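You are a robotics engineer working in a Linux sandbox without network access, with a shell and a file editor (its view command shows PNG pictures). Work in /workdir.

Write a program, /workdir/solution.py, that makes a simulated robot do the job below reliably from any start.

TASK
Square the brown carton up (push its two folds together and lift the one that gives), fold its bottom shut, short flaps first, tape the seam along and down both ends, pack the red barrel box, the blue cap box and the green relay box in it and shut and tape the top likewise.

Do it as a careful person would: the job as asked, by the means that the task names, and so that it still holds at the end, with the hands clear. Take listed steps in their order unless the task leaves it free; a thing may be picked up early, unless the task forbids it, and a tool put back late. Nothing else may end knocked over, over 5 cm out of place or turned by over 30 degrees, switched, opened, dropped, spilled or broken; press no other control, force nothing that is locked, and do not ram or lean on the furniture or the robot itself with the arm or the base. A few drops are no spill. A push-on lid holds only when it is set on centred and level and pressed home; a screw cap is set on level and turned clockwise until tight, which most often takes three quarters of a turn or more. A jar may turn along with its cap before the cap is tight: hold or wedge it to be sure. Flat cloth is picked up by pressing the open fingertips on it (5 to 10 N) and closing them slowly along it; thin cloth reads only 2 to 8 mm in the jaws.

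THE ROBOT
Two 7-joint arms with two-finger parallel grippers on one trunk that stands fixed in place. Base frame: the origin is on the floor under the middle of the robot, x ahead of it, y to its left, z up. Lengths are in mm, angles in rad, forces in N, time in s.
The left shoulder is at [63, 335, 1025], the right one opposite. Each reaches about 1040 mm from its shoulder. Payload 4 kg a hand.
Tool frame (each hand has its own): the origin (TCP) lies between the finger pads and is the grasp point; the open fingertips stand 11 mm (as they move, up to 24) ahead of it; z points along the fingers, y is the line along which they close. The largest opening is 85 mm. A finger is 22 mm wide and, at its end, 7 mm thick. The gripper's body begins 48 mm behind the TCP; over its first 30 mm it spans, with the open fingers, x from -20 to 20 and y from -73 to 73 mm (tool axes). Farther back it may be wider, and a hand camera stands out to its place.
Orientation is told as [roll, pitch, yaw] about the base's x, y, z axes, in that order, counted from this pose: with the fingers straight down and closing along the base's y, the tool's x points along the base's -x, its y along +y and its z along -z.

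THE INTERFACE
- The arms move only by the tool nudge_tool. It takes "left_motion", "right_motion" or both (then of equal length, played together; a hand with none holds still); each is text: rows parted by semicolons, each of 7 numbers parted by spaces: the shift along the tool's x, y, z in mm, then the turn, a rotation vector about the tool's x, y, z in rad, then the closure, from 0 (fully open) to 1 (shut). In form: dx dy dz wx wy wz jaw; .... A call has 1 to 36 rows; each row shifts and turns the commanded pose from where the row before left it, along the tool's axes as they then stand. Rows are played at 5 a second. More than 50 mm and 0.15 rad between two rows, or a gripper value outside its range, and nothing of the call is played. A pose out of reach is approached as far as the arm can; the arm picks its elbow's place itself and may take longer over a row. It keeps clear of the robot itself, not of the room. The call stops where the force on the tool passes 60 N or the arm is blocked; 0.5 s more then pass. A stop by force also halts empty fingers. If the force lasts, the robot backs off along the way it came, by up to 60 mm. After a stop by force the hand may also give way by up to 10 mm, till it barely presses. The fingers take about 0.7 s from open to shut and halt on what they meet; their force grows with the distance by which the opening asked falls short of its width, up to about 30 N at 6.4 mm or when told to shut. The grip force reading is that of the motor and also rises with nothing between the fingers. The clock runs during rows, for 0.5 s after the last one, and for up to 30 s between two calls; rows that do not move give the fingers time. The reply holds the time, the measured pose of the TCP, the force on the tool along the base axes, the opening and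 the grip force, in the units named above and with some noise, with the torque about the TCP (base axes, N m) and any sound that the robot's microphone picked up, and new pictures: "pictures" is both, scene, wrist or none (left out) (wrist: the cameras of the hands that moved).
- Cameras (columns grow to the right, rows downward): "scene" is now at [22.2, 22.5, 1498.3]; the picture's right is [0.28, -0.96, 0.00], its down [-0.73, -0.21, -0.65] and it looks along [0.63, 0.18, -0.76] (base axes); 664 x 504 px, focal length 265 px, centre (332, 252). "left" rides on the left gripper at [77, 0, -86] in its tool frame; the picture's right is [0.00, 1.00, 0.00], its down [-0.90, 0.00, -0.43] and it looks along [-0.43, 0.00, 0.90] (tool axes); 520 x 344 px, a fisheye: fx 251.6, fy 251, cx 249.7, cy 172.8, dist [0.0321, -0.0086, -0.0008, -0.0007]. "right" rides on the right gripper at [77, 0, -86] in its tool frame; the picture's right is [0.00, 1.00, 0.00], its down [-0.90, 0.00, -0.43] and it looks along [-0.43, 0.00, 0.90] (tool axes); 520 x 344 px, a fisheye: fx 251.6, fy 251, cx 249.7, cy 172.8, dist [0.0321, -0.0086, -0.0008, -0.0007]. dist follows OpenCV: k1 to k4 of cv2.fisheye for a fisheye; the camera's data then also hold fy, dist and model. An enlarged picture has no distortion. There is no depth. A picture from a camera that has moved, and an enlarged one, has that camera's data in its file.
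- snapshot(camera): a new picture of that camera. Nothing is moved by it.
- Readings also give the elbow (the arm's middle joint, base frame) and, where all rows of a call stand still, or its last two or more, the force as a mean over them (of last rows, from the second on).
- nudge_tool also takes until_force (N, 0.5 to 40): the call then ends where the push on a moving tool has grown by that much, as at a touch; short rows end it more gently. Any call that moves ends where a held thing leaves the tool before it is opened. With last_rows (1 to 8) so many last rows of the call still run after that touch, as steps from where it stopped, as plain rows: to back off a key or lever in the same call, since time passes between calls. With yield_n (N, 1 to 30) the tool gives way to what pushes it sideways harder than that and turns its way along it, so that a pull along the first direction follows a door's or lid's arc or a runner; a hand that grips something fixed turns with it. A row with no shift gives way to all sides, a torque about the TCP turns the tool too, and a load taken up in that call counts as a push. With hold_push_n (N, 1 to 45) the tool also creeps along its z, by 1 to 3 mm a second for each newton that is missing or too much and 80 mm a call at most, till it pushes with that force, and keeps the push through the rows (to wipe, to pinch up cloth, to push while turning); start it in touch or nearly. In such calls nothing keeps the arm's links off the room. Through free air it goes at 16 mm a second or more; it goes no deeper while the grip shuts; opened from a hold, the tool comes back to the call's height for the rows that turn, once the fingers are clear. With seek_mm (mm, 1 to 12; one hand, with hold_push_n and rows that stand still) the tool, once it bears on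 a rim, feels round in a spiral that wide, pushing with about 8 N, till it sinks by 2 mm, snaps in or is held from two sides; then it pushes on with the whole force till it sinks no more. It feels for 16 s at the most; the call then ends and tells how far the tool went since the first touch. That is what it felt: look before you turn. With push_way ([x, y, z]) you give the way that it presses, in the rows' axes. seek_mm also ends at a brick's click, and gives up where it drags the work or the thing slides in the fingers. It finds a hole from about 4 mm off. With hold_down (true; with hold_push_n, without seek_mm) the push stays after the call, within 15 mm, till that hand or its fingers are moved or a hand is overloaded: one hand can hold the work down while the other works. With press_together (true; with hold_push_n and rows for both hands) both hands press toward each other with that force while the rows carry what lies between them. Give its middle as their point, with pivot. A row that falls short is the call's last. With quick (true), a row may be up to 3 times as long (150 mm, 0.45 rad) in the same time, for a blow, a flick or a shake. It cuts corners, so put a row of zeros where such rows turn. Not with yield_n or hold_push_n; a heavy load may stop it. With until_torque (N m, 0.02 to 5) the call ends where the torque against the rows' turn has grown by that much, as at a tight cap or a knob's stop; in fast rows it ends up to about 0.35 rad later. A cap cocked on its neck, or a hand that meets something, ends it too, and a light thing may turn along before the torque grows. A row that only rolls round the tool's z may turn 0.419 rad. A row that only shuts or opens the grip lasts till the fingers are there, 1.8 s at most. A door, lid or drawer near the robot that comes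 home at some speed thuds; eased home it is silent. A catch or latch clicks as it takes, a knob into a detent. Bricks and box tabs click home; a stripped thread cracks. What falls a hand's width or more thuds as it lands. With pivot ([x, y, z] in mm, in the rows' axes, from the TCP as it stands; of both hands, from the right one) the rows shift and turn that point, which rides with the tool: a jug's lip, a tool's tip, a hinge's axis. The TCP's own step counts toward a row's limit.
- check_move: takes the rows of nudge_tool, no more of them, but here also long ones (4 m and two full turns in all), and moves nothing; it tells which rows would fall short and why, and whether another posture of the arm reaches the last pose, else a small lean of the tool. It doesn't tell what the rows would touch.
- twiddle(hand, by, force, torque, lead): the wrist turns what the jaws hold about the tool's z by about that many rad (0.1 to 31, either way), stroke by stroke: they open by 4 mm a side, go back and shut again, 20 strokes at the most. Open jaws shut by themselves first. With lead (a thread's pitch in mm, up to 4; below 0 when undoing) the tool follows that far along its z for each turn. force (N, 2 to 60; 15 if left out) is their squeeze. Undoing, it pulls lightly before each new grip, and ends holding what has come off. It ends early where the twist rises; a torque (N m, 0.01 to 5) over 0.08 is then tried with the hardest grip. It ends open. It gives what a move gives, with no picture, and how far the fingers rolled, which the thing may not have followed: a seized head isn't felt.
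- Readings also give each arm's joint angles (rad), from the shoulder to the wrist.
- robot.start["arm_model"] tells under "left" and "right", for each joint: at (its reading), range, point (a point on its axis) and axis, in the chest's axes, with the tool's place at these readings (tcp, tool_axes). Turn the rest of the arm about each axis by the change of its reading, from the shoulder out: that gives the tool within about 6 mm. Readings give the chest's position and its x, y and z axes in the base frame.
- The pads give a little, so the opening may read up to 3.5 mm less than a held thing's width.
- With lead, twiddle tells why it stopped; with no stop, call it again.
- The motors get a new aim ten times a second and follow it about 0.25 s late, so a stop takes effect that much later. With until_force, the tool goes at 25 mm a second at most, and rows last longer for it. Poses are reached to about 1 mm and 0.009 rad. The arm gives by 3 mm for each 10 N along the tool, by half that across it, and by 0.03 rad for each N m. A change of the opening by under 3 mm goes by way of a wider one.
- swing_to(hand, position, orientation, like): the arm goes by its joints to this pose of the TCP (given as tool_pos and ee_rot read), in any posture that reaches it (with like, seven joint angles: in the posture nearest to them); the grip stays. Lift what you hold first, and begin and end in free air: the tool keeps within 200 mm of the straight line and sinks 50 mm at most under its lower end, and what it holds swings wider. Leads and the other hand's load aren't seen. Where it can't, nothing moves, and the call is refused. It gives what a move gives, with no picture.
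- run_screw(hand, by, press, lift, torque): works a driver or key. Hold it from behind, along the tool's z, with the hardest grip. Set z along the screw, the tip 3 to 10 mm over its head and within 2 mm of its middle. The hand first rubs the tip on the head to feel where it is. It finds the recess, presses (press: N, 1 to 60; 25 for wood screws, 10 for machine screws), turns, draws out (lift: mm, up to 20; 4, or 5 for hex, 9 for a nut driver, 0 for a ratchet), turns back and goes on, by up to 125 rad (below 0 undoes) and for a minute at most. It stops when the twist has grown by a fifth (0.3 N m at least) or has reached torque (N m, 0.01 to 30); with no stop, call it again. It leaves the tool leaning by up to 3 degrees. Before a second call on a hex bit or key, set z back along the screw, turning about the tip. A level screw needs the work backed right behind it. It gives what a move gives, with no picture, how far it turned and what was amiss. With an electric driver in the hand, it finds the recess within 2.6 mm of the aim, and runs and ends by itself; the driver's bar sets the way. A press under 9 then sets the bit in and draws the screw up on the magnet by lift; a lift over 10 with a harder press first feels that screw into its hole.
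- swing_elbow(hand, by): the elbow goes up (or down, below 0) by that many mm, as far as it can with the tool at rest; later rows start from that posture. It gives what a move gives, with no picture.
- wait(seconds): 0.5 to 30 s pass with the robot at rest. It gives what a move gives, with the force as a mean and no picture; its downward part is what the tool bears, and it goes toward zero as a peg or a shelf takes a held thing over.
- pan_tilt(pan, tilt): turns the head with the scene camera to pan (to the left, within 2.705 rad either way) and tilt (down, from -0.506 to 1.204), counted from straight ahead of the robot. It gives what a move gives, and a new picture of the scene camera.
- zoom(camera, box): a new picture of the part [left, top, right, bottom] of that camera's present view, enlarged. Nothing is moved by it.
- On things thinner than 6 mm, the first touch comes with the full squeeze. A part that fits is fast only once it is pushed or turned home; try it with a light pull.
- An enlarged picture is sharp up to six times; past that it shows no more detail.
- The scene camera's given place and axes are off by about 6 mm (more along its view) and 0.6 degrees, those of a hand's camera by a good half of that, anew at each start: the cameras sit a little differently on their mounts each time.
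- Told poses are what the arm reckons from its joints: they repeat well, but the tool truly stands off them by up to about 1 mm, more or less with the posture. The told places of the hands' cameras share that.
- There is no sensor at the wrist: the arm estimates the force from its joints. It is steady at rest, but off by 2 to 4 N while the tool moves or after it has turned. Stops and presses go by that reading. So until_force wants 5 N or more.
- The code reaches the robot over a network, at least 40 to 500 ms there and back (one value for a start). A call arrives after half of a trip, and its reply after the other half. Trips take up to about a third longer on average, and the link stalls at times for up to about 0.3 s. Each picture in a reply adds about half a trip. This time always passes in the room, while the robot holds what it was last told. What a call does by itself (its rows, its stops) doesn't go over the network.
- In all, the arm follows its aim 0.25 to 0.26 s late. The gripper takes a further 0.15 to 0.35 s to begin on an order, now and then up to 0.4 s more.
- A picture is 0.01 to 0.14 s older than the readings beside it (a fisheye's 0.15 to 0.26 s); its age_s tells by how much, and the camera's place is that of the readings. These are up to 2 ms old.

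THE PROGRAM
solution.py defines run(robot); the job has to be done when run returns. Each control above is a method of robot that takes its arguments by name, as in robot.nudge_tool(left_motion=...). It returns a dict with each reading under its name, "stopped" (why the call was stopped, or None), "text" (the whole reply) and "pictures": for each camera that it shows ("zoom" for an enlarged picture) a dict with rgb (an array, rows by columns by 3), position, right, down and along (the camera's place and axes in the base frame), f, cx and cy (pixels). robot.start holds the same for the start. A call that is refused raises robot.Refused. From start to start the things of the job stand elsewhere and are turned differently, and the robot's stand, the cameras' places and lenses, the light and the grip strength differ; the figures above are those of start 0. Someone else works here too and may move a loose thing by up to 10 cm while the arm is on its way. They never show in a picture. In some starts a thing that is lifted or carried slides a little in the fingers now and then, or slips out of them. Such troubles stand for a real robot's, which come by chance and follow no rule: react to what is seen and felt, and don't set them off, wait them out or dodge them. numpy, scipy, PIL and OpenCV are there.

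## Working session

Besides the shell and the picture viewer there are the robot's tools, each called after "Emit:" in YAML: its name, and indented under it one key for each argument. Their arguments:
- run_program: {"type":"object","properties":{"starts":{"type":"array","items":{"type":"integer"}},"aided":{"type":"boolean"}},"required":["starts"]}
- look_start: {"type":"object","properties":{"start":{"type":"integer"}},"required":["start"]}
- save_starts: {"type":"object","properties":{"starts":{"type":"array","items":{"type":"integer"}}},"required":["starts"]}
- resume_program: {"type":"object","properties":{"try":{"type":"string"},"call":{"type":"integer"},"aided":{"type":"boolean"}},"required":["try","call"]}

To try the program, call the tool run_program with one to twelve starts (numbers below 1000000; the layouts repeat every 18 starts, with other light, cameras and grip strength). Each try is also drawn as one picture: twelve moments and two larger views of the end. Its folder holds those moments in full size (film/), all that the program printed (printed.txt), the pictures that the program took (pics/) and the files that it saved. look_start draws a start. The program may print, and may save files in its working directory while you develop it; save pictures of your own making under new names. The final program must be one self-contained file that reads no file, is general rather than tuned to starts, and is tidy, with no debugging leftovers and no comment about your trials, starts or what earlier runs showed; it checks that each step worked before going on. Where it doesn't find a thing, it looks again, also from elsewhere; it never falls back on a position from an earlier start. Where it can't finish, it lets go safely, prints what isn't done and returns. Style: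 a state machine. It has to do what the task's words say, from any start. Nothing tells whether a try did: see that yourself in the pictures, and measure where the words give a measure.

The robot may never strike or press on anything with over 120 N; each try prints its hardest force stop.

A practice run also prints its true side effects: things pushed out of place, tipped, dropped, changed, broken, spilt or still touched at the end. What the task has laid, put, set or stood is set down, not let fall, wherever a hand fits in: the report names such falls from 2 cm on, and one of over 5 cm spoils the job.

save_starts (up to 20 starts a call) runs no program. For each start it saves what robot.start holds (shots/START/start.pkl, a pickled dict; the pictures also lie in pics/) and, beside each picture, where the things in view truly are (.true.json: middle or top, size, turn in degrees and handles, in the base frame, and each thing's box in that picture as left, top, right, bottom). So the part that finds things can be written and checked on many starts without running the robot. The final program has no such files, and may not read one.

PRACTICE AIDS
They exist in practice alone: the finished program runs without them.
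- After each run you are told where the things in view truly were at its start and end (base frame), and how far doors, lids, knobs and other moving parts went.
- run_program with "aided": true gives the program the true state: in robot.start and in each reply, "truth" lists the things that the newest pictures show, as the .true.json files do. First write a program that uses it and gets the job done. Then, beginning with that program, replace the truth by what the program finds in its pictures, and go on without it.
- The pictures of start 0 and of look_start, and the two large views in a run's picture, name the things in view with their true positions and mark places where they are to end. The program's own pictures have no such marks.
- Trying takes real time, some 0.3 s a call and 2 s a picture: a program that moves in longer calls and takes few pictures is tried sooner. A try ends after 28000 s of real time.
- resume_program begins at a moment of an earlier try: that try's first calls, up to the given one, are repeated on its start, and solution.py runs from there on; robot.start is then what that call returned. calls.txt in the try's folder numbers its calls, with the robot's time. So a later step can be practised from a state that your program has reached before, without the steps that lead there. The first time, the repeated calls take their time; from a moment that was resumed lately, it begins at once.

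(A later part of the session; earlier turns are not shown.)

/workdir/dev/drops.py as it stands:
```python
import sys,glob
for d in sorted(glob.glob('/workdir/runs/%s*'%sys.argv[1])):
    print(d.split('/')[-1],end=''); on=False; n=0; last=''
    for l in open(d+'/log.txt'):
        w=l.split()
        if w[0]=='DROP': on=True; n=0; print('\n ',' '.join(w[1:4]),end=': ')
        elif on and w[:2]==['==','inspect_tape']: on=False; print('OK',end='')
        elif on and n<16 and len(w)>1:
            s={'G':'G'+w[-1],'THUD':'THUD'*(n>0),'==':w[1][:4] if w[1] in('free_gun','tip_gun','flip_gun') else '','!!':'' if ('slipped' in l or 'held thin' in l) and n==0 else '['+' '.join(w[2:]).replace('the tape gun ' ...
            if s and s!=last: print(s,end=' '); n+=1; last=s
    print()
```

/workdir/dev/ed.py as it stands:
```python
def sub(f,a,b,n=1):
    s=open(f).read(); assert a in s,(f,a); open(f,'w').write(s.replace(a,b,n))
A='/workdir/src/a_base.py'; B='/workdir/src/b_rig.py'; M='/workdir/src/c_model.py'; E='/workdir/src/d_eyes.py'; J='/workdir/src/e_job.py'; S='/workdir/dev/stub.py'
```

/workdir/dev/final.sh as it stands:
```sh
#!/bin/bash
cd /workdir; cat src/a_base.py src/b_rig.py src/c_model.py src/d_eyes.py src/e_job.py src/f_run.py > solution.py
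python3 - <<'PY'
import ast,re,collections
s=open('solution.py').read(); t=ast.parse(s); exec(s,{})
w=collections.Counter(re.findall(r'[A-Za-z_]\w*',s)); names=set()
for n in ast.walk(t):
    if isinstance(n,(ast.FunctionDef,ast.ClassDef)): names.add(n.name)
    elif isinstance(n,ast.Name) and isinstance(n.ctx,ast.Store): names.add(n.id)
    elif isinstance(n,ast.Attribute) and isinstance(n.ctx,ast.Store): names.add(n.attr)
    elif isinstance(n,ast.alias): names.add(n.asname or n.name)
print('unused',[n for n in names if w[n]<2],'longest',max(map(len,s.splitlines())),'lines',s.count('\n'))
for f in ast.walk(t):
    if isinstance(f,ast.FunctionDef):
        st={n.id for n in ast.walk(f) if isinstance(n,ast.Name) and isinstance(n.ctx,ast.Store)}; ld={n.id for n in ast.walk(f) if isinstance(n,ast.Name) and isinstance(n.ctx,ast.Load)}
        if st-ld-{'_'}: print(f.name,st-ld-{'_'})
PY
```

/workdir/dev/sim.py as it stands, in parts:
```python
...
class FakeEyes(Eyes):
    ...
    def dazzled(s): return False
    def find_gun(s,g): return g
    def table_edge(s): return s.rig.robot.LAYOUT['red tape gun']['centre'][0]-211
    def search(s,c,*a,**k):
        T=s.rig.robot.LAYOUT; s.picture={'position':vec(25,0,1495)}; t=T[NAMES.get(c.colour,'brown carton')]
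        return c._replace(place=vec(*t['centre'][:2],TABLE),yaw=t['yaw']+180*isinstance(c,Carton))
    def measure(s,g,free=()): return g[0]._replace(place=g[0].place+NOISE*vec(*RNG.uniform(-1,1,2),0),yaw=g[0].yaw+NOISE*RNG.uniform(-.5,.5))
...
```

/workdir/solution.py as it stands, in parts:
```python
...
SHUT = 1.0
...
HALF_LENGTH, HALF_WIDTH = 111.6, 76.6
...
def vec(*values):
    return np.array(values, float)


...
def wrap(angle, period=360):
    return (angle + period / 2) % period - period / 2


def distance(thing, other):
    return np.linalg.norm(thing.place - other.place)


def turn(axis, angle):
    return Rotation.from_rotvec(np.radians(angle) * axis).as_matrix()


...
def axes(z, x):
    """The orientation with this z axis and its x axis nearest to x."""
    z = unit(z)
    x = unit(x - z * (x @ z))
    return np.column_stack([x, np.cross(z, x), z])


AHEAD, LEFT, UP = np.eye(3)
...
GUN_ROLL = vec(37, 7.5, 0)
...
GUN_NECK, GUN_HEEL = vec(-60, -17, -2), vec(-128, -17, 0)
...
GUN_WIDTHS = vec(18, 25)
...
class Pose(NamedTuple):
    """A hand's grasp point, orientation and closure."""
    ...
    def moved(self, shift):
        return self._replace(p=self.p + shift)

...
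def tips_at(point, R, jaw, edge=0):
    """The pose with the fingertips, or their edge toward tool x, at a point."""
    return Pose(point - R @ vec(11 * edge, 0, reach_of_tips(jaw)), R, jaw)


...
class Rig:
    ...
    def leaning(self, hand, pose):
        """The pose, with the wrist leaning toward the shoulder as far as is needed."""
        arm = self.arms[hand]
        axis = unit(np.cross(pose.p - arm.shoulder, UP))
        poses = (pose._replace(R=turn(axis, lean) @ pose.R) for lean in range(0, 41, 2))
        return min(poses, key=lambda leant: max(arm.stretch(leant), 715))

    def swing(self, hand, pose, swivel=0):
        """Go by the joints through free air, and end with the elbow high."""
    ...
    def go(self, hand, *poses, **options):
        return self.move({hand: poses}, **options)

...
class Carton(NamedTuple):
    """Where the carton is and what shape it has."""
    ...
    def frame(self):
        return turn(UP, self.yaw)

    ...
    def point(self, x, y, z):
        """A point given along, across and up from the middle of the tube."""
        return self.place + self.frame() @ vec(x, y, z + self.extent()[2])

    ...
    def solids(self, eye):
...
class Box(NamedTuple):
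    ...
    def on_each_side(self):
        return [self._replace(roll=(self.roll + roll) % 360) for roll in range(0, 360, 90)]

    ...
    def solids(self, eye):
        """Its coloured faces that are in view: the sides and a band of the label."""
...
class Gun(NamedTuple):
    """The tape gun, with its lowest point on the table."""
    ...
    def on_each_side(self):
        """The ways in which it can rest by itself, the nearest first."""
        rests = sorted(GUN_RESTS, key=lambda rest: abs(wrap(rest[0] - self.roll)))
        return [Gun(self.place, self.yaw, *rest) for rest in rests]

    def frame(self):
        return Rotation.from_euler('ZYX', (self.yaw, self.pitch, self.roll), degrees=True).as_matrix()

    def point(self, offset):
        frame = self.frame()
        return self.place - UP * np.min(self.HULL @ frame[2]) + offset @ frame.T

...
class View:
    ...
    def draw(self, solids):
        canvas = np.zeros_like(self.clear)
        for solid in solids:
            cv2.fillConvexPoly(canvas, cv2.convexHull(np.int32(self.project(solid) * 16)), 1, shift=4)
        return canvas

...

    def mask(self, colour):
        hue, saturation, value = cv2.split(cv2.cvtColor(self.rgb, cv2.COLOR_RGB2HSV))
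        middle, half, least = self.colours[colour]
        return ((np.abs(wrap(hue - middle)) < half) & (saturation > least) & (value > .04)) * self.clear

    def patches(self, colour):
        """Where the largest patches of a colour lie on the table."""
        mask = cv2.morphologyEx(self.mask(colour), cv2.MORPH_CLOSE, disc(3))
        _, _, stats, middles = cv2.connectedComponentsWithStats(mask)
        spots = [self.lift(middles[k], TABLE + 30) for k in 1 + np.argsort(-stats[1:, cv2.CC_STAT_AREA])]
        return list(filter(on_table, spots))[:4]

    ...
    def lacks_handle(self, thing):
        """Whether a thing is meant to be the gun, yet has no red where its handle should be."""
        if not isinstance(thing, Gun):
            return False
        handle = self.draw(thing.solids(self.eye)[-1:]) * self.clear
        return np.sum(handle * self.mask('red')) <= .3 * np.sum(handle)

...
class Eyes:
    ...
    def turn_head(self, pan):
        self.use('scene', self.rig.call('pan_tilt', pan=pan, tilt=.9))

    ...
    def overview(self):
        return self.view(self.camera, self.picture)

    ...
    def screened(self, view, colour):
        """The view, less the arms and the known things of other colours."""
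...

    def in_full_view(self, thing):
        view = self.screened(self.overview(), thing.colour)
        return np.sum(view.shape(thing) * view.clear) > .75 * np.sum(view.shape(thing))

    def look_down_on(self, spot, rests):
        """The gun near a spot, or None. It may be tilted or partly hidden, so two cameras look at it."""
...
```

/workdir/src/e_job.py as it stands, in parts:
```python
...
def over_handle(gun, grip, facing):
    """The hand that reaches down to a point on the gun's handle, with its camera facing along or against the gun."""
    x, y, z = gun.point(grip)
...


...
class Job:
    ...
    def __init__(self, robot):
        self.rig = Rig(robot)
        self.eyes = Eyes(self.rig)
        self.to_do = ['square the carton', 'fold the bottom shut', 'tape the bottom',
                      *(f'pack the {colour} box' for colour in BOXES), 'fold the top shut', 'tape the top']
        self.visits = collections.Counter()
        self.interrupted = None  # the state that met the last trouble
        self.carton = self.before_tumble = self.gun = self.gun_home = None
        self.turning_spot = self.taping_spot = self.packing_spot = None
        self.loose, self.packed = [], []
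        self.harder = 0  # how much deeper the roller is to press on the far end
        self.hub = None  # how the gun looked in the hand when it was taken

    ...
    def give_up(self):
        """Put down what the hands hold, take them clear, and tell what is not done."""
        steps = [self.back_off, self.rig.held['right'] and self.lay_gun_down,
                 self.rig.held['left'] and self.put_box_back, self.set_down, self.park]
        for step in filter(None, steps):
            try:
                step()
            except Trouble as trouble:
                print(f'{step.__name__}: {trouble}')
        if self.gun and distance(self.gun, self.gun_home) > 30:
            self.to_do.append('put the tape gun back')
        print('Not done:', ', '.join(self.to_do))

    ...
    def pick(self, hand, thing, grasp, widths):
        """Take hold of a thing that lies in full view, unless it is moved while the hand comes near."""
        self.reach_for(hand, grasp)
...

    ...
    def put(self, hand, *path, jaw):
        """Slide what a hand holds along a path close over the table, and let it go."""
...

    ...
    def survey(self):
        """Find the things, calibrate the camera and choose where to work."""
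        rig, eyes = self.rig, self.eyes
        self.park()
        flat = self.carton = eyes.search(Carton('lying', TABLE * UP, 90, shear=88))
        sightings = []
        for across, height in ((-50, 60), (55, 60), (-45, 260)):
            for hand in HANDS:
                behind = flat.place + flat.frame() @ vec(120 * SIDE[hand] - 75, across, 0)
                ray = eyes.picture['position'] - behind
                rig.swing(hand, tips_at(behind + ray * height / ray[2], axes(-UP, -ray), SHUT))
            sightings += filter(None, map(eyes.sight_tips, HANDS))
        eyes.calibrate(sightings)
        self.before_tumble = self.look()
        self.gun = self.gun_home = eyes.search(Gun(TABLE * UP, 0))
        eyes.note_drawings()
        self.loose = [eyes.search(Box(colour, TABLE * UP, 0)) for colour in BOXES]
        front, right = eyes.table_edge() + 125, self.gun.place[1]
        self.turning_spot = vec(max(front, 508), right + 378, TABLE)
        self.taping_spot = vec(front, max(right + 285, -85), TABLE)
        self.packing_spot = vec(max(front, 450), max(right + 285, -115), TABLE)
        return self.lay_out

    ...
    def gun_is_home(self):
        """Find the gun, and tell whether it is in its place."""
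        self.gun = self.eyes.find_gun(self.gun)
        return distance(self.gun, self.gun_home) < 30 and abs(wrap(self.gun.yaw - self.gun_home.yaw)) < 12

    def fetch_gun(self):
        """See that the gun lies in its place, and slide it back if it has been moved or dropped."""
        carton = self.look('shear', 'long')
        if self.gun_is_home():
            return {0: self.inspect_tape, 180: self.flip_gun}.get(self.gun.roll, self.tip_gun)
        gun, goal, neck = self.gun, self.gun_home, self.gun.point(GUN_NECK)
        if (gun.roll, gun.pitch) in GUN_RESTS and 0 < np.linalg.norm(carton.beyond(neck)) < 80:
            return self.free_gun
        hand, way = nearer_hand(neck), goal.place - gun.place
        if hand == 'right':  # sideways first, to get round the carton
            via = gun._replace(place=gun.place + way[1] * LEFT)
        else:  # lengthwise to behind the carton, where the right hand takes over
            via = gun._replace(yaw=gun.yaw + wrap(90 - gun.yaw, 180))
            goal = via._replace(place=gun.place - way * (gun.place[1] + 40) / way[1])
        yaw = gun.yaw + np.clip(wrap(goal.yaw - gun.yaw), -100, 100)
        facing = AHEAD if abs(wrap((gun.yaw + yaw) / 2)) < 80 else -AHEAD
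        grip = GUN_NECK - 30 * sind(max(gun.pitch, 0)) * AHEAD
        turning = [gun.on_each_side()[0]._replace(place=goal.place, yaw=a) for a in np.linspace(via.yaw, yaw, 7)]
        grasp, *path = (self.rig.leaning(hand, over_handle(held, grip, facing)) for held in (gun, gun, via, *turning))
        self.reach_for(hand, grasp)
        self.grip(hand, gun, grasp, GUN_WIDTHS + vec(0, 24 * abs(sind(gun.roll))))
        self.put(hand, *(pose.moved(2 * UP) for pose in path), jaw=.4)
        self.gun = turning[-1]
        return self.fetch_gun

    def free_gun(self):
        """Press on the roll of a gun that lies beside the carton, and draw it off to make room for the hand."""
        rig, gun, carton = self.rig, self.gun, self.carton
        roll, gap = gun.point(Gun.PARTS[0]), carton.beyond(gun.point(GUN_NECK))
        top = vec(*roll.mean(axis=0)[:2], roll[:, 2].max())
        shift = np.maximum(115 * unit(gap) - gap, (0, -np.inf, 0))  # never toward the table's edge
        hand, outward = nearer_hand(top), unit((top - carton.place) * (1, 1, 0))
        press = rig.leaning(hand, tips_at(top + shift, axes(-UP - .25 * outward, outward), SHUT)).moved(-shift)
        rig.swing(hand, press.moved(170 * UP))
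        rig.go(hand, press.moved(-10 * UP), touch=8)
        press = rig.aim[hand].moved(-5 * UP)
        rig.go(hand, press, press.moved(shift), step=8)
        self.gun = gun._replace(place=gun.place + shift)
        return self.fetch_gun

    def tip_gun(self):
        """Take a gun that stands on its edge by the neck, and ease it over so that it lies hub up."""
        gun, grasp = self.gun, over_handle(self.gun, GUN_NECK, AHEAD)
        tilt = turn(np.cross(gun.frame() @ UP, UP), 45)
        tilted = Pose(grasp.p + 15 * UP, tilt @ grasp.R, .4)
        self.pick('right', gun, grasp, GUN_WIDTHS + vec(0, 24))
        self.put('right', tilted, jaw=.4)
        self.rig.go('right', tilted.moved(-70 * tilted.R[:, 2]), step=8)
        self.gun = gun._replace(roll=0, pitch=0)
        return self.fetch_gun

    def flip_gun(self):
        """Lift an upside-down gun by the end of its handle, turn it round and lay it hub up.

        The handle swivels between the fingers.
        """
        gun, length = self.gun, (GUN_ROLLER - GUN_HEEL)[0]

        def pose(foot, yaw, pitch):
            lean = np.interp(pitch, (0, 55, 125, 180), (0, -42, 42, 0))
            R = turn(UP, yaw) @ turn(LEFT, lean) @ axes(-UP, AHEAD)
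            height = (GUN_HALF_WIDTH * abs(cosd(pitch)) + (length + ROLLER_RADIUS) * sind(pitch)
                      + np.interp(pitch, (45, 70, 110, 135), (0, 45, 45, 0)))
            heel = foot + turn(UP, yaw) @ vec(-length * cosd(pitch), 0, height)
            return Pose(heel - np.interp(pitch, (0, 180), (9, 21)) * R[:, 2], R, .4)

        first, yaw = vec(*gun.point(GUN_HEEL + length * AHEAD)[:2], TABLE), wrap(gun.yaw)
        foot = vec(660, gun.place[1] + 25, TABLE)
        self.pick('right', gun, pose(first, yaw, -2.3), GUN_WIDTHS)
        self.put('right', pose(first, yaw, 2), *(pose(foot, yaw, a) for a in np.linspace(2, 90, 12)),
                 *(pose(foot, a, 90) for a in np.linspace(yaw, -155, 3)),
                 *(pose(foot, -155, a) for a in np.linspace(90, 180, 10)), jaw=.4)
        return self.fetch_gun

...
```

```bash
cd /workdir && cp bak/solution100.py solution.py; python3 dev/drops.py 106 | cut -c1-250; tail -14 runs/106_start7210/log.txt | cut -c1-120;  tail -12 runs/106_start7204/log.txt | cut -c1-120
```

```text
106_start7204
  edge -50 0: 
  fail the_right_hand_fell_short_of_its_pose 0: G606,-314,-12,90,-7 G561,-427,10,90,-7 tip_ G560,-418,25,0,0 Ghome 
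  edge 48 0: 
  fail a_pose_is_out_of_reach_of_the_right_arm 0: G645,-229,-86,0,0 free G673,-250,-89,0,0 Ghome 
  edge -55 0: 
  fail the_right_hand_fell_short_of_its_pose 0: G591,-309,-5,90,-7 G562,-428,9,90,-7 tip_ G560,-418,24,0,0 Ghome 
  edge 48 0: 
  fail a_pose_is_out_of_reach_of_the_right_arm 0: G598,-312,187,270,50 G559,-448,89,270,-21 G559,-428,10,270,-21 tip_ G514,-411,55,270,50 G547,-431,12,270,-21 tip_ G464,-434,93,270,-21 [row 2 (right han] G464,-434,93,270,-21 G559,-429,10,270,-21 tip_
106_start7207
  edge -50 0: G599,-319,0,90,-7 G459,-432,10,90,-7 tip_ G462,-414,26,0,0 Ghome 
  edge 48 0: G604,-318,-167,270,50 G454,-416,-69,270,-21 G457,-432,10,270,-21 tip_ G444,-495,13,0,0 Ghome 
  edge -55 0: G546,-293,-13,90,-7 G459,-432,10,90,-7 tip_ G458,-421,25,0,0 Ghome 
  edge 48 0: G605,-301,192,270,50 G454,-415,290,270,-21 G457,-432,370,270,-21 tip_ G446,-472,368,0,0 Ghome 
  edge -45 0: G574,-303,357,90,-7 G460,-433,370,90,-7 tip_ G460,-420,389,0,0 Ghome 
106_start7210
  fail a_pose_is_out_of_reach_of_the_right_arm 0: G668,-255,-19,90,-7 G652,-381,9,90,-7 tip_ G645,-367,22,0,0 Ghome 
  fail a_pose_is_out_of_reach_of_the_right_arm 0: G644,-294,183,270,50 G656,-406,85,270,-21 G655,-381,9,270,-21 tip_ G653,-421,-4,0,0 Ghome 
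  fail a_pose_is_out_of_reach_of_the_right_arm 0: [is not to be see] [done: square the] 
  SEE m orange 668,-232,-23,270,50 m0.14 e12,-4,1
  SEE m orange 668,-232,-23,270,50 m0.14 e12,-4,1
  DOWN 579,-135,-41,249,-22 m0.34 m1.00 t656,-228,791,-24,90
  DOWN 963,-314,140,272,-18 m0.58 m1.00 t656,-228,791,-24,90
  DOWN 963,-314,141,270,-21 m0.59 m1.00 t656,-228,791,-24,90
  see m orange 655,-232,-25,90,-7 m0.10 e-1,-4,-1
  see m orange 653,-233,-26,90,-7 m0.09 e-3,-5,-2
  see m orange 659,-233,-24,90,-7 m0.10 e3,-5,0
  see mR orange 650,-233,-24,90,-7 m0.10 e
  see mR orange 650,-233,-24,90,-7 m0.10 e
  SEE mL orange 656,-235,-25,90,-7 m0.11 e0,-7,-1
  AT fetch_gun:3/gh:1
!! fetch_gun: the tape gun is not to be seen @638
!! Not done: square the carton, fold the bottom shut, tape the bottom, pack the red box, pack the blue box, pack the gre
  AT fetch_gun:20/grip:3
!! fetch_gun: stopped in row 2 (right hand): the force on the tool changed by as much as was asked; the commanded pose n
== recover 459
== fetch_gun 461
  see m lying 482,69,89,91,0,-67 m0.05 e0,0,1
  SEE m orange 425,-467,1,270,-21 m0.18 e-1,6,-8
  G 425,-467,1,270,-21
  STOP 470 fetch_gun:20/grip:3 stopped in row 2 (right hand): the force on the tool changed
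  AT fetch_gun:20/grip:3
!! fetch_gun: stopped in row 2 (right hand): the force on the tool changed by as much as was asked; the commanded pose n
== recover 470
!! Not done: square the carton, fold the bottom shut, tape the bottom, pack the red box, pack the blue box, pack the gre
```

```bash
cd /workdir; grep "tip_gun" runs/106_start7204/trace.txt | sed -n 17,32p | sed 's/ l p[^|]*|//; s/| C[^|]*|/|/' | cut -c1-200; grep "tip_gun" runs/106_start7207/trace.txt | sed -n 11,16p | sed 's/ l p[^|]*|//; s/| C[^|]*|/|/' | cut -c1-200
```

```text
347 swing_t tip_gun:5/pick:2/reach_for:1 t783 r p498,-441,983 q-82,56,-91,154,45,126,2 F-2,2,-1 w43| C477,-32,742 y-82 t0  
348 nudge_t tip_gun:5/pick:2/reach_for:1 t785 r p498,-441,983 q-82,56,-91,155,45,126,2 F-1,2,-1 w51| C477,-32,742 y-82 t0  
349 nudge_t tip_gun:5/pick:2/reach_for:2 t791 r p498,-440,837 q-73,74,-75,176,62,90,-13 F-2,-1,2 w51| C477,-32,742 y-82 t0  
351 nudge_t tip_gun:5/pick:4/grip:3 t795 r p498,-440,782 q-68,83,-68,181,72,78,-20 F2,1,0 w51| C477,-32,742 y-82 t0  
352 nudge_t tip_gun:5/pick:4/grip:4 t798 r p498,-441,783 q-69,82,-68,181,72,78,-20 F2,2,0 w34| C477,-32,742 y-82 t0  
353 nudge_t tip_gun:6/put:3 t800 r p498,-442,798 q-105,129,-100,132,30,133,39 F3,1,-2 w34| C477,-32,742 y-82 t0  
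354 nudge_t tip_gun:6/put:5 t801 r p498,-441,798 q-105,129,-100,132,29,132,39 F3,1,1 w52| C477,-32,742 y-82 t0  
355 nudge_t tip_gun:7 t803 r p500,-452,809 q-106,128,-100,129,28,136,40 F2,0,1 w52| C477,-32,742 y-82 t0  stopped in row 4 (right hand): the held 
356 nudge_t tip_gun:7 t805 r p506,-490,847 q-106,124,-100,115,26,152,43 F2,2,1 w51| C477,-32,742 y-82 t0  
384 swing_t tip_gun:5/pick:2/reach_for:1 t866 r p487,-446,983 q-86,54,-93,158,45,125,6 F-1,1,-2 w43| C477,-32,742 y-82 t0  
385 nudge_t tip_gun:5/pick:2/reach_for:1 t867 r p487,-446,983 q-86,54,-93,158,45,125,6 F0,0,-2 w52| C477,-32,742 y-82 t0  
386 nudge_t tip_gun:5/pick:2/reach_for:2 t874 r p487,-446,838 q-76,72,-77,180,64,89,-10 F1,0,1 w52| C477,-32,742 y-82 t0  
388 nudge_t tip_gun:5/pick:4/grip:3 t878 r p486,-445,783 q-71,82,-70,184,74,77,-19 F0,0,1 w52| C477,-32,742 y-82 t0  
389 nudge_t tip_gun:5/pick:4/grip:4 t880 r p487,-446,783 q-71,82,-70,184,74,77,-18 F-1,-1,2 w34| C477,-32,742 y-82 t0  
390 nudge_t tip_gun:6/put:3 t882 r p487,-446,798 q-106,128,-100,133,31,135,41 F0,0,-1 w34| C477,-32,742 y-82 t0  
391 nudge_t tip_gun:6/put:5 t884 r p487,-446,798 q-107,129,-100,133,31,134,41 F1,0,2 w52| C477,-32,742 y-82 t0  
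183 nudge_t tip_gun:5/pick:2/reach_for:2 t446 r p396,-444,838 q-99,65,-95,209,76,80,-25 F-2,0,0 w51| C508,3,742 y-107 t0  
185 nudge_t tip_gun:5/pick:4/grip:3 t450 r p396,-445,783 q-88,74,-79,213,92,65,-38 F0,2,0 w51| C508,3,742 y-107 t0  
186 nudge_t tip_gun:5/pick:4/grip:4 t452 r p396,-445,783 q-88,74,-79,213,91,65,-38 F-1,3,4 w34| C508,3,742 y-107 t0  
187 nudge_t tip_gun:6/put:3 t454 r p397,-444,798 q-130,129,-112,163,44,125,32 F0,1,-4 w34| C508,3,742 y-107 t0  
188 nudge_t tip_gun:6/put:5 t455 r p397,-446,798 q-130,129,-112,164,44,125,32 F-1,2,-3 w52| C508,3,742 y-107 t0  
189 nudge_t tip_gun:7 t458 r p404,-494,848 q-132,122,-115,149,39,143,38 F-1,1,-1 w51| C508,3,742 y-107 t0  
```

```bash
cd /workdir && cat > /tmp/e5.py <<'EOF'
exec(open('/workdir/dev/ed.py').read())
s=open(J).read()
a=s.index('    def tip_gun'); b=s.index('    def flip_gun')
s=s[:a]+'''    def tip_gun(self):
        """Ease a gun that stands on its edge over, so that it lies hub up."""
        rig, gun, hub = self.rig, self.gun, self.gun.frame() @ UP
        if gun.roll == 90:  # with its roller down, a push would only slide it
            grasp = over_handle(gun, GUN_NECK, AHEAD)
            tilted = Pose(grasp.p + 15 * UP, turn(np.cross(hub, UP), 45) @ grasp.R, .4)
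            self.pick('right', gun, grasp, GUN_WIDTHS + vec(0, 24))
            self.put('right', tilted, jaw=.4)
            rig.go('right', tilted.moved(-70 * tilted.R[:, 2]), step=8)
        else:
            beside = tips_at(gun.point(GUN_ROLL) + 55 * hub + 35 * UP, axes(-UP, AHEAD), SHUT)
            first, last = (rig.leaning('right', pose) for pose in (beside, beside.moved(-90 * hub)))
            rig.swing('right', first.moved(-170 * first.R[:, 2]))
            rig.go('right', first, guard=15)
            rig.go('right', last, guard=15)
        return self.fetch_gun

'''+s[b:]
open(J,'w').write(s)
sub(J,'''        self.gun = self.eyes.find_gun(self.gun)
        return distance(self.gun, self.gun_home) < 30 and abs(wrap(self.gun.yaw - self.gun_home.yaw)) < 12
''','''        self.gun_astray = True
        self.gun = self.eyes.find_gun(self.gun_home)
        self.gun_astray = distance(self.gun, self.gun_home) > 30 or abs(wrap(self.gun.yaw - self.gun_home.yaw)) > 12
        return not self.gun_astray
''')
sub(J,"        if self.gun and distance(self.gun, self.gun_home) > 30:\n","        if self.gun_astray:\n")
sub(J,"        self.loose, self.packed = [], []\n","        self.loose, self.packed = [], []\n        self.gun_astray = False\n")
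sub(J,"        self.gun = turning[-1]\n","")
sub(J,"        self.gun = gun._replace(place=gun.place + shift)\n","")
sub(J,"        self.gun = self.gun_home\n        self.put(","        self.put(")
sub(J,"self.gun = self.gun_home = eyes.search(","self.gun_home = eyes.search(")
sub(J,"+ 125, self.gun.place[1]","+ 125, self.gun_home.place[1]")
s=open(E).read(); a=s.index('    def find_gun'); b=s.index('    def in_full_view')
s=s[:a]+'''    def find_gun(self, home):
        """Look for the gun in its place, then wherever red shows, and behind the carton."""
        rests, carton = home.on_each_side(), self.known[Carton.colour]
        near = self.search(*rests) if self.dazzled() else self.measure(rests)
        if near and distance(near, home) < 30 and abs(wrap(near.yaw - home.yaw)) < 30 and self.in_full_view(near):
            return near
        self.turn_head(0)
        behind = carton.place + carton.frame() @ vec(HALF_LENGTH + 120, 0, 30)
        spots = self.screened(self.overview(), Gun.colour).patches('red')
        for spot in (*sorted(spots, key=lambda spot: np.linalg.norm(spot - home.place)), behind):
            if stray := self.look_down_on(spot, rests):
                self.known[Gun.colour] = stray
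                return stray
        return near or self.search(*rests)

'''+s[b:]
open(E,'w').write(s)
sub(E,'''    def mask(self, colour):
        hue, saturation, value = cv2.split(cv2.cvtColor(self.rgb, cv2.COLOR_RGB2HSV))
        middle, half, least = self.colours[colour]
        return ((np.abs(wrap(hue - middle)) < half) & (saturation > least) & (value > .04)) * self.clear
''','''    def shows(self, colour):
        hue, saturation, value = cv2.split(cv2.cvtColor(self.rgb, cv2.COLOR_RGB2HSV))
        middle, half, least = self.colours[colour]
        return (np.abs(wrap(hue - middle)) < half) & (saturation > least) & (value > .04)

    def mask(self, colour):
        return self.shows(colour) * self.clear
''')
sub(E,'''        handle = self.draw(thing.solids(self.eye)[-1:]) * self.clear
        return np.sum(handle * self.mask('red')) <= .3 * np.sum(handle)''','''        handle = self.draw(thing.solids(self.eye)[-1:])
        return np.sum(handle * self.shows('red')) <= .25 * np.sum(handle)''')
EOF
python3 /tmp/e5.py; dev/final.sh; grep -n "self\.gun\b" src/e_job.py | cut -c1-140; timeout 400 python3 dev/sim.py 7 10 2>&1 | tail -2 | cut -c1-200; dev/final.sh; cp solution.py bak/solution107.py; cp -r src bak/src107
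```

```text
unused [] longest 120 lines 1688
64:        self.carton = self.before_tumble = self.gun = self.gun_home = None
451:        self.gun = self.eyes.find_gun(self.gun_home)
452:        self.gun_astray = distance(self.gun, self.gun_home) > 30 or abs(wrap(self.gun.yaw - self.gun_home.yaw)) > 12
459:            return {0: self.inspect_tape, 180: self.flip_gun}.get(self.gun.roll, self.tip_gun)
460:        gun, goal, neck = self.gun, self.gun_home, self.gun.point(GUN_NECK)
481:        rig, gun, carton = self.rig, self.gun, self.carton
495:        rig, gun, hub = self.rig, self.gun, self.gun.frame() @ UP
515:        gun, length = self.gun, (GUN_ROLLER - GUN_HEEL)[0]
539:        if not self.gun_is_home() or self.gun.roll:
541:        path = gun_raising(self.gun, 1)
542:        self.pick('right', self.gun, path[0].gripping(.4), GUN_WIDTHS)
7 n38/9  j6l=1(fold_long:439) lim6r=0(tape:571) gap=-2(fold_long:434) handle_x=12(tape:560)
10 n36/16  lim6r=0(lay_gun_down:606) gap=-2(fold_long:434)
unused [] longest 120 lines 1688
```

Emit:
run_program:
  starts: [9001,9002,9003,9005,9007,9008,9010,9011,9012,9014,9016,9017]

```text
start 9001: the program ran to its end; ended at 1455 s after 620 calls; force stops 0; side effects: none; picture: runs/107_start9001/film.png
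truly, at the start (base frame, mm): brown carton middle [529.0, 109.0, 742.0], turned -77.0 degrees; red barrel box middle [394.0, 294.0, 755.0], turned 75.0 degrees; brown carton inside top [488.0, 100.0, 818.0], turned -77.0 degrees; blue cap box middle [565.0, 398.0, 758.0], turned -170.0 degrees; green relay box middle [695.0, 322.0, 756.0], turned 142.0 degrees; brown carton back bottom flap middle [478.0, -56.0, 751.0], turned to 0.0 degrees (shut 90.0, open 0.0); brown carton back wall middle [562.0, -37.0, 751.0], turned to 178.0 degrees (shut 90.0, open 0.0); brown carton front bottom flap middle [445.0, 90.0, 742.0], turned to 0.0 degrees (shut 90.0, open 0.0); brown carton left bottom flap middle [441.0, 125.0, 748.0], turned to 0.0 degrees (shut 90.0, open 0.0); brown carton left wall middle [521.0, 143.0, 748.0], turned to 2.0 degrees (shut 90.0, open 0.0); brown carton back top flap middle [647.0, -18.0, 751.0], turned to 0.0 degrees (shut 90.0, open 0.0); brown carton front top flap middle [613.0, 128.0, 742.0], turned to 0.0 degrees (shut 90.0, open 0.0); brown carton left top flap middle [602.0, 161.0, 748.0], turned to 0.0 degrees (shut 90.0, open 0.0); leaflet middle [787.0, 38.0, 873.0], turned -79.0 degrees; red tape gun middle [509.0, -381.0, 769.0], turned 10.0 degrees
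truly, at the end (base frame, mm): brown carton middle [401.0, -11.0, 790.0], turned 15.0 degrees; red barrel box middle [346.0, -103.0, 762.0], turned -73.0 degrees; brown carton inside top [422.0, -85.0, 748.0], turned 15.0 degrees; blue cap box middle [499.0, -62.0, 765.0], turned 104.0 degrees; green relay box middle [423.0, -84.0, 760.0], turned 106.0 degrees; brown carton back top flap middle [433.0, -122.0, 838.0], turned to 90.0 degrees (shut 90.0, open 0.0); red tape gun middle [516.0, -374.0, 769.0], turned 10.0 degrees; brown carton back wall middle [443.0, -159.0, 790.0], turned to 90.4 degrees (shut 90.0, open 0.0); brown carton left top flap middle [351.0, -105.0, 834.0], turned to 90.0 degrees (shut 90.0, open 0.0); brown carton right top flap middle [493.0, -66.0, 834.0], turned to 90.1 degrees (shut 90.0, open 0.0); brown carton front top flap middle [411.0, -48.0, 838.0], turned to 90.4 degrees (shut 90.0, open 0.0); brown carton left wall middle [314.0, -115.0, 790.0], turned to 89.6 degrees (shut 90.0, open 0.0); brown carton back bottom flap middle [433.0, -122.0, 742.0], turned to 90.1 degrees (shut 90.0, open 0.0); brown carton left bottom flap middle [351.0, -105.0, 745.0], turned to 89.8 degrees (shut 90.0, open 0.0); brown carton right wall middle [530.0, -55.0, 790.0], turned to 89.6 degrees (shut 90.0, open 0.0); wide-bore barrel middle [500.0, -610.0, 752.0], turned -90.0 degrees
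truly, parts that move: brown carton back bottom flap turns from 90 (shut) to 0 (open) degrees: 0 at the start, 0 to 90.7 on the way, 90.1 at the end; brown carton back wall turns from 90 (shut) to 0 (open) degrees: 178 at the start, 45 to 178 on the way, 90.4 at the end; brown carton front bottom flap turns from 90 (shut) to 0 (open) degrees: 0 at the start, -0.2 to 90.7 on the way, 90.1 at the end; brown carton left bottom flap turns from 90 (shut) to 0 (open) degrees: 0 at the start, -0.1 to 159.2 on the way, 89.8 at the end; brown carton left wall turns from 90 (shut) to 0 (open) degrees: 2 at the start, 2 to 135 on the way, 89.6 at the end; brown carton back top flap turns from 90 (shut) to 0 (open) degrees: 0 at the start, -1 to 90.3 on the way, 90 at the end; brown carton front top flap turns from 90 (shut) to 0 (open) degrees: 0 at the start, -2.1 to 90.4 on the way, 90.4 at the end; brown carton left top flap turns from 90 (shut) to 0 (open) degrees: 0 at the start, 0 to 126.7 on the way, 90 at the end
lay_gun_down: the load slipped out of the right hand
pack_box: the load slipped out of the left hand
take_gun: the load slipped out of the right hand
inspect_tape: the top is not wholly taped

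start 9002: the program ran to its end; ended at 1107 s after 477 calls; force stops 0; side effects: none; picture: runs/107_start9002/film.png
truly, at the start (base frame, mm): brown carton middle [609.0, 67.0, 742.0], turned -91.0 degrees; red barrel box middle [492.0, 369.0, 755.0], turned 170.0 degrees; brown carton inside top [566.0, 67.0, 818.0], turned -91.0 degrees; blue cap box middle [788.0, 323.0, 758.0], turned -32.0 degrees; green relay box middle [647.0, 330.0, 756.0], turned 145.0 degrees; brown carton back bottom flap middle [521.0, -83.0, 751.0], turned to 0.0 degrees (shut 90.0, open 0.0); brown carton front bottom flap middle [522.0, 67.0, 742.0], turned to 0.0 degrees (shut 90.0, open 0.0); brown carton left bottom flap middle [526.0, 102.0, 748.0], turned to 0.0 degrees (shut 90.0, open 0.0); brown carton back wall middle [607.0, -83.0, 751.0], turned to 178.0 degrees (shut 90.0, open 0.0); brown carton left wall middle [609.0, 102.0, 748.0], turned to 2.0 degrees (shut 90.0, open 0.0); brown carton left top flap middle [691.0, 101.0, 748.0], turned to 0.0 degrees (shut 90.0, open 0.0)
truly, at the end (base frame, mm): brown carton middle [523.0, 30.0, 790.0], turned -2.0 degrees; red barrel box middle [446.0, -43.0, 762.0], turned 90.0 degrees; brown carton inside top [521.0, -47.0, 748.0], turned -2.0 degrees; blue cap box middle [604.0, -48.0, 765.0], turned -93.0 degrees; green relay box middle [525.0, -45.0, 760.0], turned 88.0 degrees; brown carton back top flap middle [526.0, -85.0, 838.0], turned to 90.0 degrees (shut 90.0, open 0.0); red tape gun middle [616.0, -324.0, 769.0], turned 11.0 degrees; brown carton back wall middle [525.0, -123.0, 790.0], turned to 92.5 degrees (shut 90.0, open 0.0); brown carton left top flap middle [451.0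, -43.0, 834.0], turned to 90.0 degrees (shut 90.0, open 0.0); brown carton right top flap middle [598.0, -50.0, 834.0], turned to 90.0 degrees (shut 90.0, open 0.0); brown carton left wall middle [413.0, -44.0, 790.0], turned to 87.5 degrees (shut 90.0, open 0.0); wide-bore barrel middle [600.0, -560.0, 752.0], turned -90.0 degrees; brown carton front top flap middle [522.0, -8.0, 838.0], turned to 90.3 degrees (shut 90.0, open 0.0); brown carton back bottom flap middle [526.0, -85.0, 742.0], turned to 90.0 degrees (shut 90.0, open 0.0)
truly, parts that move: brown carton back bottom flap turns from 90 (shut) to 0 (open) degrees: 0 at the start, -0.1 to 90.4 on the way, 90 at the end; brown carton front bottom flap turns from 90 (shut) to 0 (open) degrees: 0 at the start, -0.2 to 90.4 on the way, 90 at the end; brown carton left bottom flap turns from 90 (shut) to 0 (open) degrees: 0 at the start, -0.2 to 146.7 on the way, 89.7 at the end; brown carton back wall turns from 90 (shut) to 0 (open) degrees: 178 at the start, 45 to 178 on the way, 92.5 at the end; brown carton left wall turns from 90 (shut) to 0 (open) degrees: 2 at the start, 2 to 135 on the way, 87.5 at the end; brown carton left top flap turns from 90 (shut) to 0 (open) degrees: 0 at the start, 0 to 125.6 on the way, 90 at the end; brown carton right bottom flap turns from 90 (shut) to 0 (open) degrees: -0 at the start, -0 to 151.2 on the way, 89.7 at the end; brown carton front top flap turns from 90 (shut) to 0 (open) degrees: 0 at the start, -2.4 to 90.4 on the way, 90.3 at the end

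start 9003: the program ran to its end; ended at 1153 s after 483 calls; force stops 0; side effects: none; picture: runs/107_start9003/film.png
truly, at the start (base frame, mm): brown carton middle [538.0, 5.0, 742.0], turned -93.0 degrees; red barrel box middle [413.0, 305.0, 755.0], turned -98.0 degrees; brown carton inside top [496.0, 7.0, 818.0], turned -93.0 degrees; blue cap box middle [616.0, 316.0, 758.0], turned 71.0 degrees; green relay box middle [580.0, 183.0, 756.0], turned -177.0 degrees; brown carton front bottom flap middle [452.0, 9.0, 742.0], turned to 0.0 degrees (shut 90.0, open 0.0); brown carton back bottom flap middle [444.0, -140.0, 751.0], turned to 0.0 degrees (shut 90.0, open 0.0); brown carton left bottom flap middle [457.0, 44.0, 748.0], turned to 0.0 degrees (shut 90.0, open 0.0); brown carton back wall middle [530.0, -145.0, 751.0], turned to 178.0 degrees (shut 90.0, open 0.0); brown carton left wall middle [540.0, 40.0, 748.0], turned to 2.0 degrees (shut 90.0, open 0.0); brown carton left top flap middle [622.0, 36.0, 748.0], turned to 0.0 degrees (shut 90.0, open 0.0); brown carton front top flap middle [624.0, 1.0, 742.0], turned to 0.0 degrees (shut 90.0, open 0.0); brown carton back top flap middle [617.0, -149.0, 751.0], turned to 0.0 degrees (shut 90.0, open 0.0)
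truly, at the end (base frame, mm): brown carton middle [466.0, -8.0, 790.0], turned 6.0 degrees; red barrel box middle [398.0, -92.0, 762.0], turned 98.0 degrees; brown carton inside top [474.0, -85.0, 748.0], turned 6.0 degrees; blue cap box middle [555.0, -76.0, 765.0], turned -85.0 degrees; green relay box middle [476.0, -87.0, 760.0], turned 97.0 degrees; brown carton back top flap middle [480.0, -123.0, 838.0], turned to 90.2 degrees (shut 90.0, open 0.0); brown carton back wall middle [484.0, -161.0, 790.0], turned to 90.7 degrees (shut 90.0, open 0.0); brown carton left top flap middle [402.0, -92.0, 834.0], turned to 90.0 degrees (shut 90.0, open 0.0); red tape gun middle [563.0, -429.0, 769.0], turned 10.0 degrees; brown carton right top flap middle [548.0, -77.0, 834.0], turned to 90.0 degrees (shut 90.0, open 0.0); brown carton front top flap middle [470.0, -46.0, 838.0], turned to 90.3 degrees (shut 90.0, open 0.0); brown carton left wall middle [364.0, -96.0, 790.0], turned to 89.3 degrees (shut 90.0, open 0.0); brown carton back bottom flap middle [480.0, -123.0, 742.0], turned to 90.0 degrees (shut 90.0, open 0.0); brown carton left bottom flap middle [402.0, -92.0, 745.0], turned to 89.7 degrees (shut 90.0, open 0.0); brown carton right wall middle [586.0, -73.0, 790.0], turned to 89.3 degrees (shut 90.0, open 0.0)
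truly, parts that move: brown carton front bottom flap turns from 90 (shut) to 0 (open) degrees: 0 at the start, 0 to 90.4 on the way, 90 at the end; brown carton back bottom flap turns from 90 (shut) to 0 (open) degrees: 0 at the start, 0 to 90.4 on the way, 90 at the end; brown carton left bottom flap turns from 90 (shut) to 0 (open) degrees: 0 at the start, -0.1 to 147.1 on the way, 89.7 at the end; brown carton back wall turns from 90 (shut) to 0 (open) degrees: 178 at the start, 45 to 178 on the way, 90.7 at the end; brown carton left wall turns from 90 (shut) to 0 (open) degrees: 2 at the start, 2 to 135 on the way, 89.3 at the end; brown carton left top flap turns from 90 (shut) to 0 (open) degrees: 0 at the start, 0 to 126.8 on the way, 90 at the end; brown carton front top flap turns from 90 (shut) to 0 (open) degrees: 0 at the start, -2.2 to 90.3 on the way, 90.3 at the end; brown carton back top flap turns from 90 (shut) to 0 (open) degrees: 0 at the start, -1.6 to 90.3 on the way, 90.2 at the end

start 9005: the program ran to its end; ended at 1186 s after 495 calls; force stops 0; side effects: none; picture: runs/107_start9005/film.png
truly, at the start (base frame, mm): brown carton middle [495.0, -15.0, 742.0], turned -90.0 degrees; red barrel box middle [408.0, 259.0, 755.0], turned 60.0 degrees; brown carton inside top [453.0, -15.0, 818.0], turned -90.0 degrees; blue cap box middle [473.0, 152.0, 758.0], turned 174.0 degrees; green relay box middle [650.0, 190.0, 756.0], turned -86.0 degrees; brown carton back bottom flap middle [409.0, -165.0, 751.0], turned to 0.0 degrees (shut 90.0, open 0.0); brown carton back wall middle [495.0, -165.0, 751.0], turned to 178.0 degrees (shut 90.0, open 0.0); brown carton back top flap middle [581.0, -165.0, 751.0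], turned to 0.0 degrees (shut 90.0, open 0.0); brown carton front bottom flap middle [409.0, -15.0, 742.0], turned to 0.0 degrees (shut 90.0, open 0.0); brown carton left bottom flap middle [413.0, 20.0, 748.0], turned to 0.0 degrees (shut 90.0, open 0.0); brown carton left wall middle [495.0, 20.0, 748.0], turned to 2.0 degrees (shut 90.0, open 0.0); brown carton front top flap middle [581.0, -15.0, 742.0], turned to 0.0 degrees (shut 90.0, open 0.0); brown carton left top flap middle [577.0, 20.0, 748.0], turned to 0.0 degrees (shut 90.0, open 0.0); red tape gun middle [509.0, -431.0, 769.0], turned 10.0 degrees
truly, at the end (base frame, mm): brown carton middle [403.0, -10.0, 790.0], turned 14.0 degrees; red barrel box middle [346.0, -103.0, 762.0], turned -74.0 degrees; brown carton inside top [422.0, -84.0, 748.0], turned 14.0 degrees; blue cap box middle [500.0, -64.0, 765.0], turned 104.0 degrees; green relay box middle [422.0, -83.0, 760.0], turned 105.0 degrees; brown carton back top flap middle [432.0, -122.0, 838.0], turned to 90.1 degrees (shut 90.0, open 0.0); red tape gun middle [510.0, -432.0, 769.0], turned 10.0 degrees; brown carton back wall middle [442.0, -159.0, 790.0], turned to 90.6 degrees (shut 90.0, open 0.0); brown carton left top flap middle [351.0, -102.0, 834.0], turned to 90.0 degrees (shut 90.0, open 0.0); brown carton right top flap middle [494.0, -67.0, 834.0], turned to 90.0 degrees (shut 90.0, open 0.0); brown carton front top flap middle [412.0, -47.0, 838.0], turned to 90.3 degrees (shut 90.0, open 0.0); brown carton left wall middle [314.0, -111.0, 790.0], turned to 89.4 degrees (shut 90.0, open 0.0); brown carton back bottom flap middle [432.0, -122.0, 742.0], turned to 90.1 degrees (shut 90.0, open 0.0); brown carton right wall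 middle [531.0, -57.0, 790.0], turned to 89.4 degrees (shut 90.0, open 0.0); brown carton left bottom flap middle [351.0, -102.0, 745.0], turned to 89.7 degrees (shut 90.0, open 0.0)
truly, parts that move: brown carton back bottom flap turns from 90 (shut) to 0 (open) degrees: 0 at the start, -0.4 to 90.3 on the way, 90.1 at the end; brown carton back wall turns from 90 (shut) to 0 (open) degrees: 178 at the start, 45 to 178 on the way, 90.6 at the end; brown carton back top flap turns from 90 (shut) to 0 (open) degrees: 0 at the start, -1.6 to 90.3 on the way, 90.1 at the end; brown carton front bottom flap turns from 90 (shut) to 0 (open) degrees: 0 at the start, 0 to 90.4 on the way, 90.1 at the end; brown carton left bottom flap turns from 90 (shut) to 0 (open) degrees: 0 at the start, -0.2 to 147.3 on the way, 89.7 at the end; brown carton left wall turns from 90 (shut) to 0 (open) degrees: 2 at the start, 2 to 135 on the way, 89.4 at the end; brown carton front top flap turns from 90 (shut) to 0 (open) degrees: 0 at the start, -2.5 to 90.3 on the way, 90.3 at the end; brown carton left top flap turns from 90 (shut) to 0 (open) degrees: 0 at the start, 0 to 127.6 on the way, 90 at the end

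start 9007: the program ran to its end; ended at 1236 s after 496 calls; force stops 0; side effects: none; picture: runs/107_start9007/film.png
truly, at the start (base frame, mm): brown carton middle [490.0, -68.0, 742.0], turned -98.0 degrees; red barrel box middle [333.0, 208.0, 755.0], turned 59.0 degrees; brown carton inside top [448.0, -62.0, 818.0], turned -98.0 degrees; blue cap box middle [597.0, 111.0, 758.0], turned -18.0 degrees; green relay box middle [452.0, 251.0, 756.0], turned -124.0 degrees; brown carton front top flap middle [575.0, -79.0, 742.0], turned to 0.0 degrees (shut 90.0, open 0.0); brown carton left top flap middle [576.0, -44.0, 748.0], turned to 0.0 degrees (shut 90.0, open 0.0); brown carton back top flap middle [555.0, -228.0, 751.0], turned to 0.0 degrees (shut 90.0, open 0.0); brown carton left wall middle [494.0, -33.0, 748.0], turned to 2.0 degrees (shut 90.0, open 0.0); brown carton back wall middle [469.0, -216.0, 751.0], turned to 178.0 degrees (shut 90.0, open 0.0); brown carton front bottom flap middle [404.0, -56.0, 742.0], turned to 0.0 degrees (shut 90.0, open 0.0); brown carton left bottom flap middle [413.0, -22.0, 748.0], turned to 0.0 degrees (shut 90.0, open 0.0); brown carton back bottom flap middle [384.0, -204.0, 751.0], turned to 0.0 degrees (shut 90.0, open 0.0); leaflet middle [791.0, -39.0, 873.0], turned -85.0 degrees; red tape gun middle [459.0, -431.0, 769.0], turned 10.0 degrees
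truly, at the end (base frame, mm): brown carton middle [345.0, -15.0, 790.0], turned 23.0 degrees; red barrel box middle [301.0, -115.0, 762.0], turned -66.0 degrees; brown carton inside top [375.0, -86.0, 748.0], turned 23.0 degrees; blue cap box middle [446.0, -54.0, 765.0], turned -68.0 degrees; green relay box middle [374.0, -85.0, 760.0], turned 113.0 degrees; red tape gun middle [459.0, -430.0, 769.0], turned 10.0 degrees; brown carton back top flap middle [388.0, -122.0, 838.0], turned to 90.2 degrees (shut 90.0, open 0.0); brown carton back wall middle [402.0, -158.0, 790.0], turned to 89.3 degrees (shut 90.0, open 0.0); brown carton left top flap middle [306.0, -115.0, 834.0], turned to 90.0 degrees (shut 90.0, open 0.0); brown carton right top flap middle [442.0, -58.0, 834.0], turned to 90.0 degrees (shut 90.0, open 0.0); brown carton front top flap middle [360.0, -50.0, 838.0], turned to 90.3 degrees (shut 90.0, open 0.0); brown carton left wall middle [271.0, -129.0, 790.0], turned to 90.7 degrees (shut 90.0, open 0.0); brown carton back bottom flap middle [388.0, -122.0, 742.0], turned to 90.1 degrees (shut 90.0, open 0.0); brown carton right wall middle [477.0, -44.0, 790.0], turned to 90.7 degrees (shut 90.0, open 0.0); brown carton left bottom flap middle [306.0, -115.0, 745.0], turned to 89.8 degrees (shut 90.0, open 0.0)
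truly, parts that move: brown carton front top flap turns from 90 (shut) to 0 (open) degrees: 0 at the start, -3.1 to 90.3 on the way, 90.3 at the end; brown carton left top flap turns from 90 (shut) to 0 (open) degrees: 0 at the start, 0 to 125.6 on the way, 90 at the end; brown carton back top flap turns from 90 (shut) to 0 (open) degrees: 0 at the start, -1.4 to 90.3 on the way, 90.2 at the end; brown carton left wall turns from 90 (shut) to 0 (open) degrees: 2 at the start, 2 to 135 on the way, 90.7 at the end; brown carton back wall turns from 90 (shut) to 0 (open) degrees: 178 at the start, 45 to 178 on the way, 89.3 at the end; brown carton front bottom flap turns from 90 (shut) to 0 (open) degrees: 0 at the start, 0 to 90.5 on the way, 90.1 at the end; brown carton left bottom flap turns from 90 (shut) to 0 (open) degrees: 0 at the start, 0 to 152.6 on the way, 89.8 at the end; brown carton back bottom flap turns from 90 (shut) to 0 (open) degrees: 0 at the start, -0.1 to 90.4 on the way, 90.1 at the end

start 9008: the program ran to its end; ended at 1183 s after 486 calls; force stops 0; side effects: none; picture: runs/107_start9008/film.png
truly, at the start (base frame, mm): brown carton middle [525.0, 50.0, 742.0], turned -117.0 degrees; red barrel box middle [365.0, 296.0, 755.0], turned 135.0 degrees; brown carton inside top [488.0, 69.0, 818.0], turned -117.0 degrees; blue cap box middle [455.0, 422.0, 758.0], turned -97.0 degrees; green relay box middle [561.0, 238.0, 756.0], turned 43.0 degrees; brown carton back top flap middle [534.0, -123.0, 751.0], turned to 0.0 degrees (shut 90.0, open 0.0); brown carton back wall middle [457.0, -84.0, 751.0], turned to 178.0 degrees (shut 90.0, open 0.0); brown carton front top flap middle [602.0, 10.0, 742.0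], turned to 0.0 degrees (shut 90.0, open 0.0); brown carton left top flap middle [615.0, 43.0, 748.0], turned to 0.0 degrees (shut 90.0, open 0.0); brown carton back bottom flap middle [380.0, -44.0, 751.0], turned to 0.0 degrees (shut 90.0, open 0.0); brown carton left wall middle [542.0, 81.0, 748.0], turned to 2.0 degrees (shut 90.0, open 0.0); brown carton front bottom flap middle [449.0, 89.0, 742.0], turned to 0.0 degrees (shut 90.0, open 0.0); brown carton left bottom flap middle [468.0, 118.0, 748.0], turned to 0.0 degrees (shut 90.0, open 0.0); red tape gun middle [509.0, -331.0, 769.0], turned 10.0 degrees; leaflet middle [804.0, 118.0, 873.0], turned -82.0 degrees
truly, at the end (base frame, mm): brown carton middle [404.0, 29.0, 790.0], turned 14.0 degrees; red barrel box middle [347.0, -62.0, 762.0], turned 106.0 degrees; brown carton inside top [423.0, -46.0, 748.0], turned 14.0 degrees; blue cap box middle [500.0, -26.0, 765.0], turned 103.0 degrees; green relay box middle [424.0, -47.0, 760.0], turned -76.0 degrees; red tape gun middle [511.0, -329.0, 769.0], turned 10.0 degrees; brown carton back top flap middle [435.0, -83.0, 838.0], turned to 90.2 degrees (shut 90.0, open 0.0); brown carton back wall middle [445.0, -120.0, 790.0], turned to 91.3 degrees (shut 90.0, open 0.0); brown carton left top flap middle [353.0, -63.0, 834.0], turned to 90.0 degrees (shut 90.0, open 0.0); wide-bore barrel middle [500.0, -560.0, 752.0], turned -90.0 degrees; brown carton right top flap middle [496.0, -28.0, 834.0], turned to 90.0 degrees (shut 90.0, open 0.0); brown carton left wall middle [316.0, -73.0, 790.0], turned to 88.7 degrees (shut 90.0, open 0.0); brown carton front top flap middle [413.0, -8.0, 838.0], turned to 90.3 degrees (shut 90.0, open 0.0); brown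 carton back bottom flap middle [435.0, -83.0, 742.0], turned to 90.1 degrees (shut 90.0, open 0.0); wide-bore barrel middle [430.0, -630.0, 752.0], turned -10.0 degrees
truly, parts that move: brown carton back top flap turns from 90 (shut) to 0 (open) degrees: 0 at the start, -1.5 to 90.3 on the way, 90.2 at the end; brown carton back wall turns from 90 (shut) to 0 (open) degrees: 178 at the start, 45 to 178 on the way, 91.3 at the end; brown carton front top flap turns from 90 (shut) to 0 (open) degrees: 0 at the start, -2.3 to 90.3 on the way, 90.3 at the end; brown carton left top flap turns from 90 (shut) to 0 (open) degrees: 0 at the start, 0 to 126.2 on the way, 90 at the end; brown carton back bottom flap turns from 90 (shut) to 0 (open) degrees: 0 at the start, -0.3 to 90.4 on the way, 90.1 at the end; brown carton left wall turns from 90 (shut) to 0 (open) degrees: 2 at the start, 2 to 135 on the way, 88.7 at the end; brown carton front bottom flap turns from 90 (shut) to 0 (open) degrees: 0 at the start, 0 to 90.4 on the way, 90.1 at the end; brown carton left bottom flap turns from 90 (shut) to 0 (open) degrees: 0 at the start, -0.3 to 143.1 on the way, 89.8 at the end

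start 9010: the program ran to its end; ended at 1204 s after 510 calls; force stops 0; side effects: none; picture: runs/107_start9010/film.png
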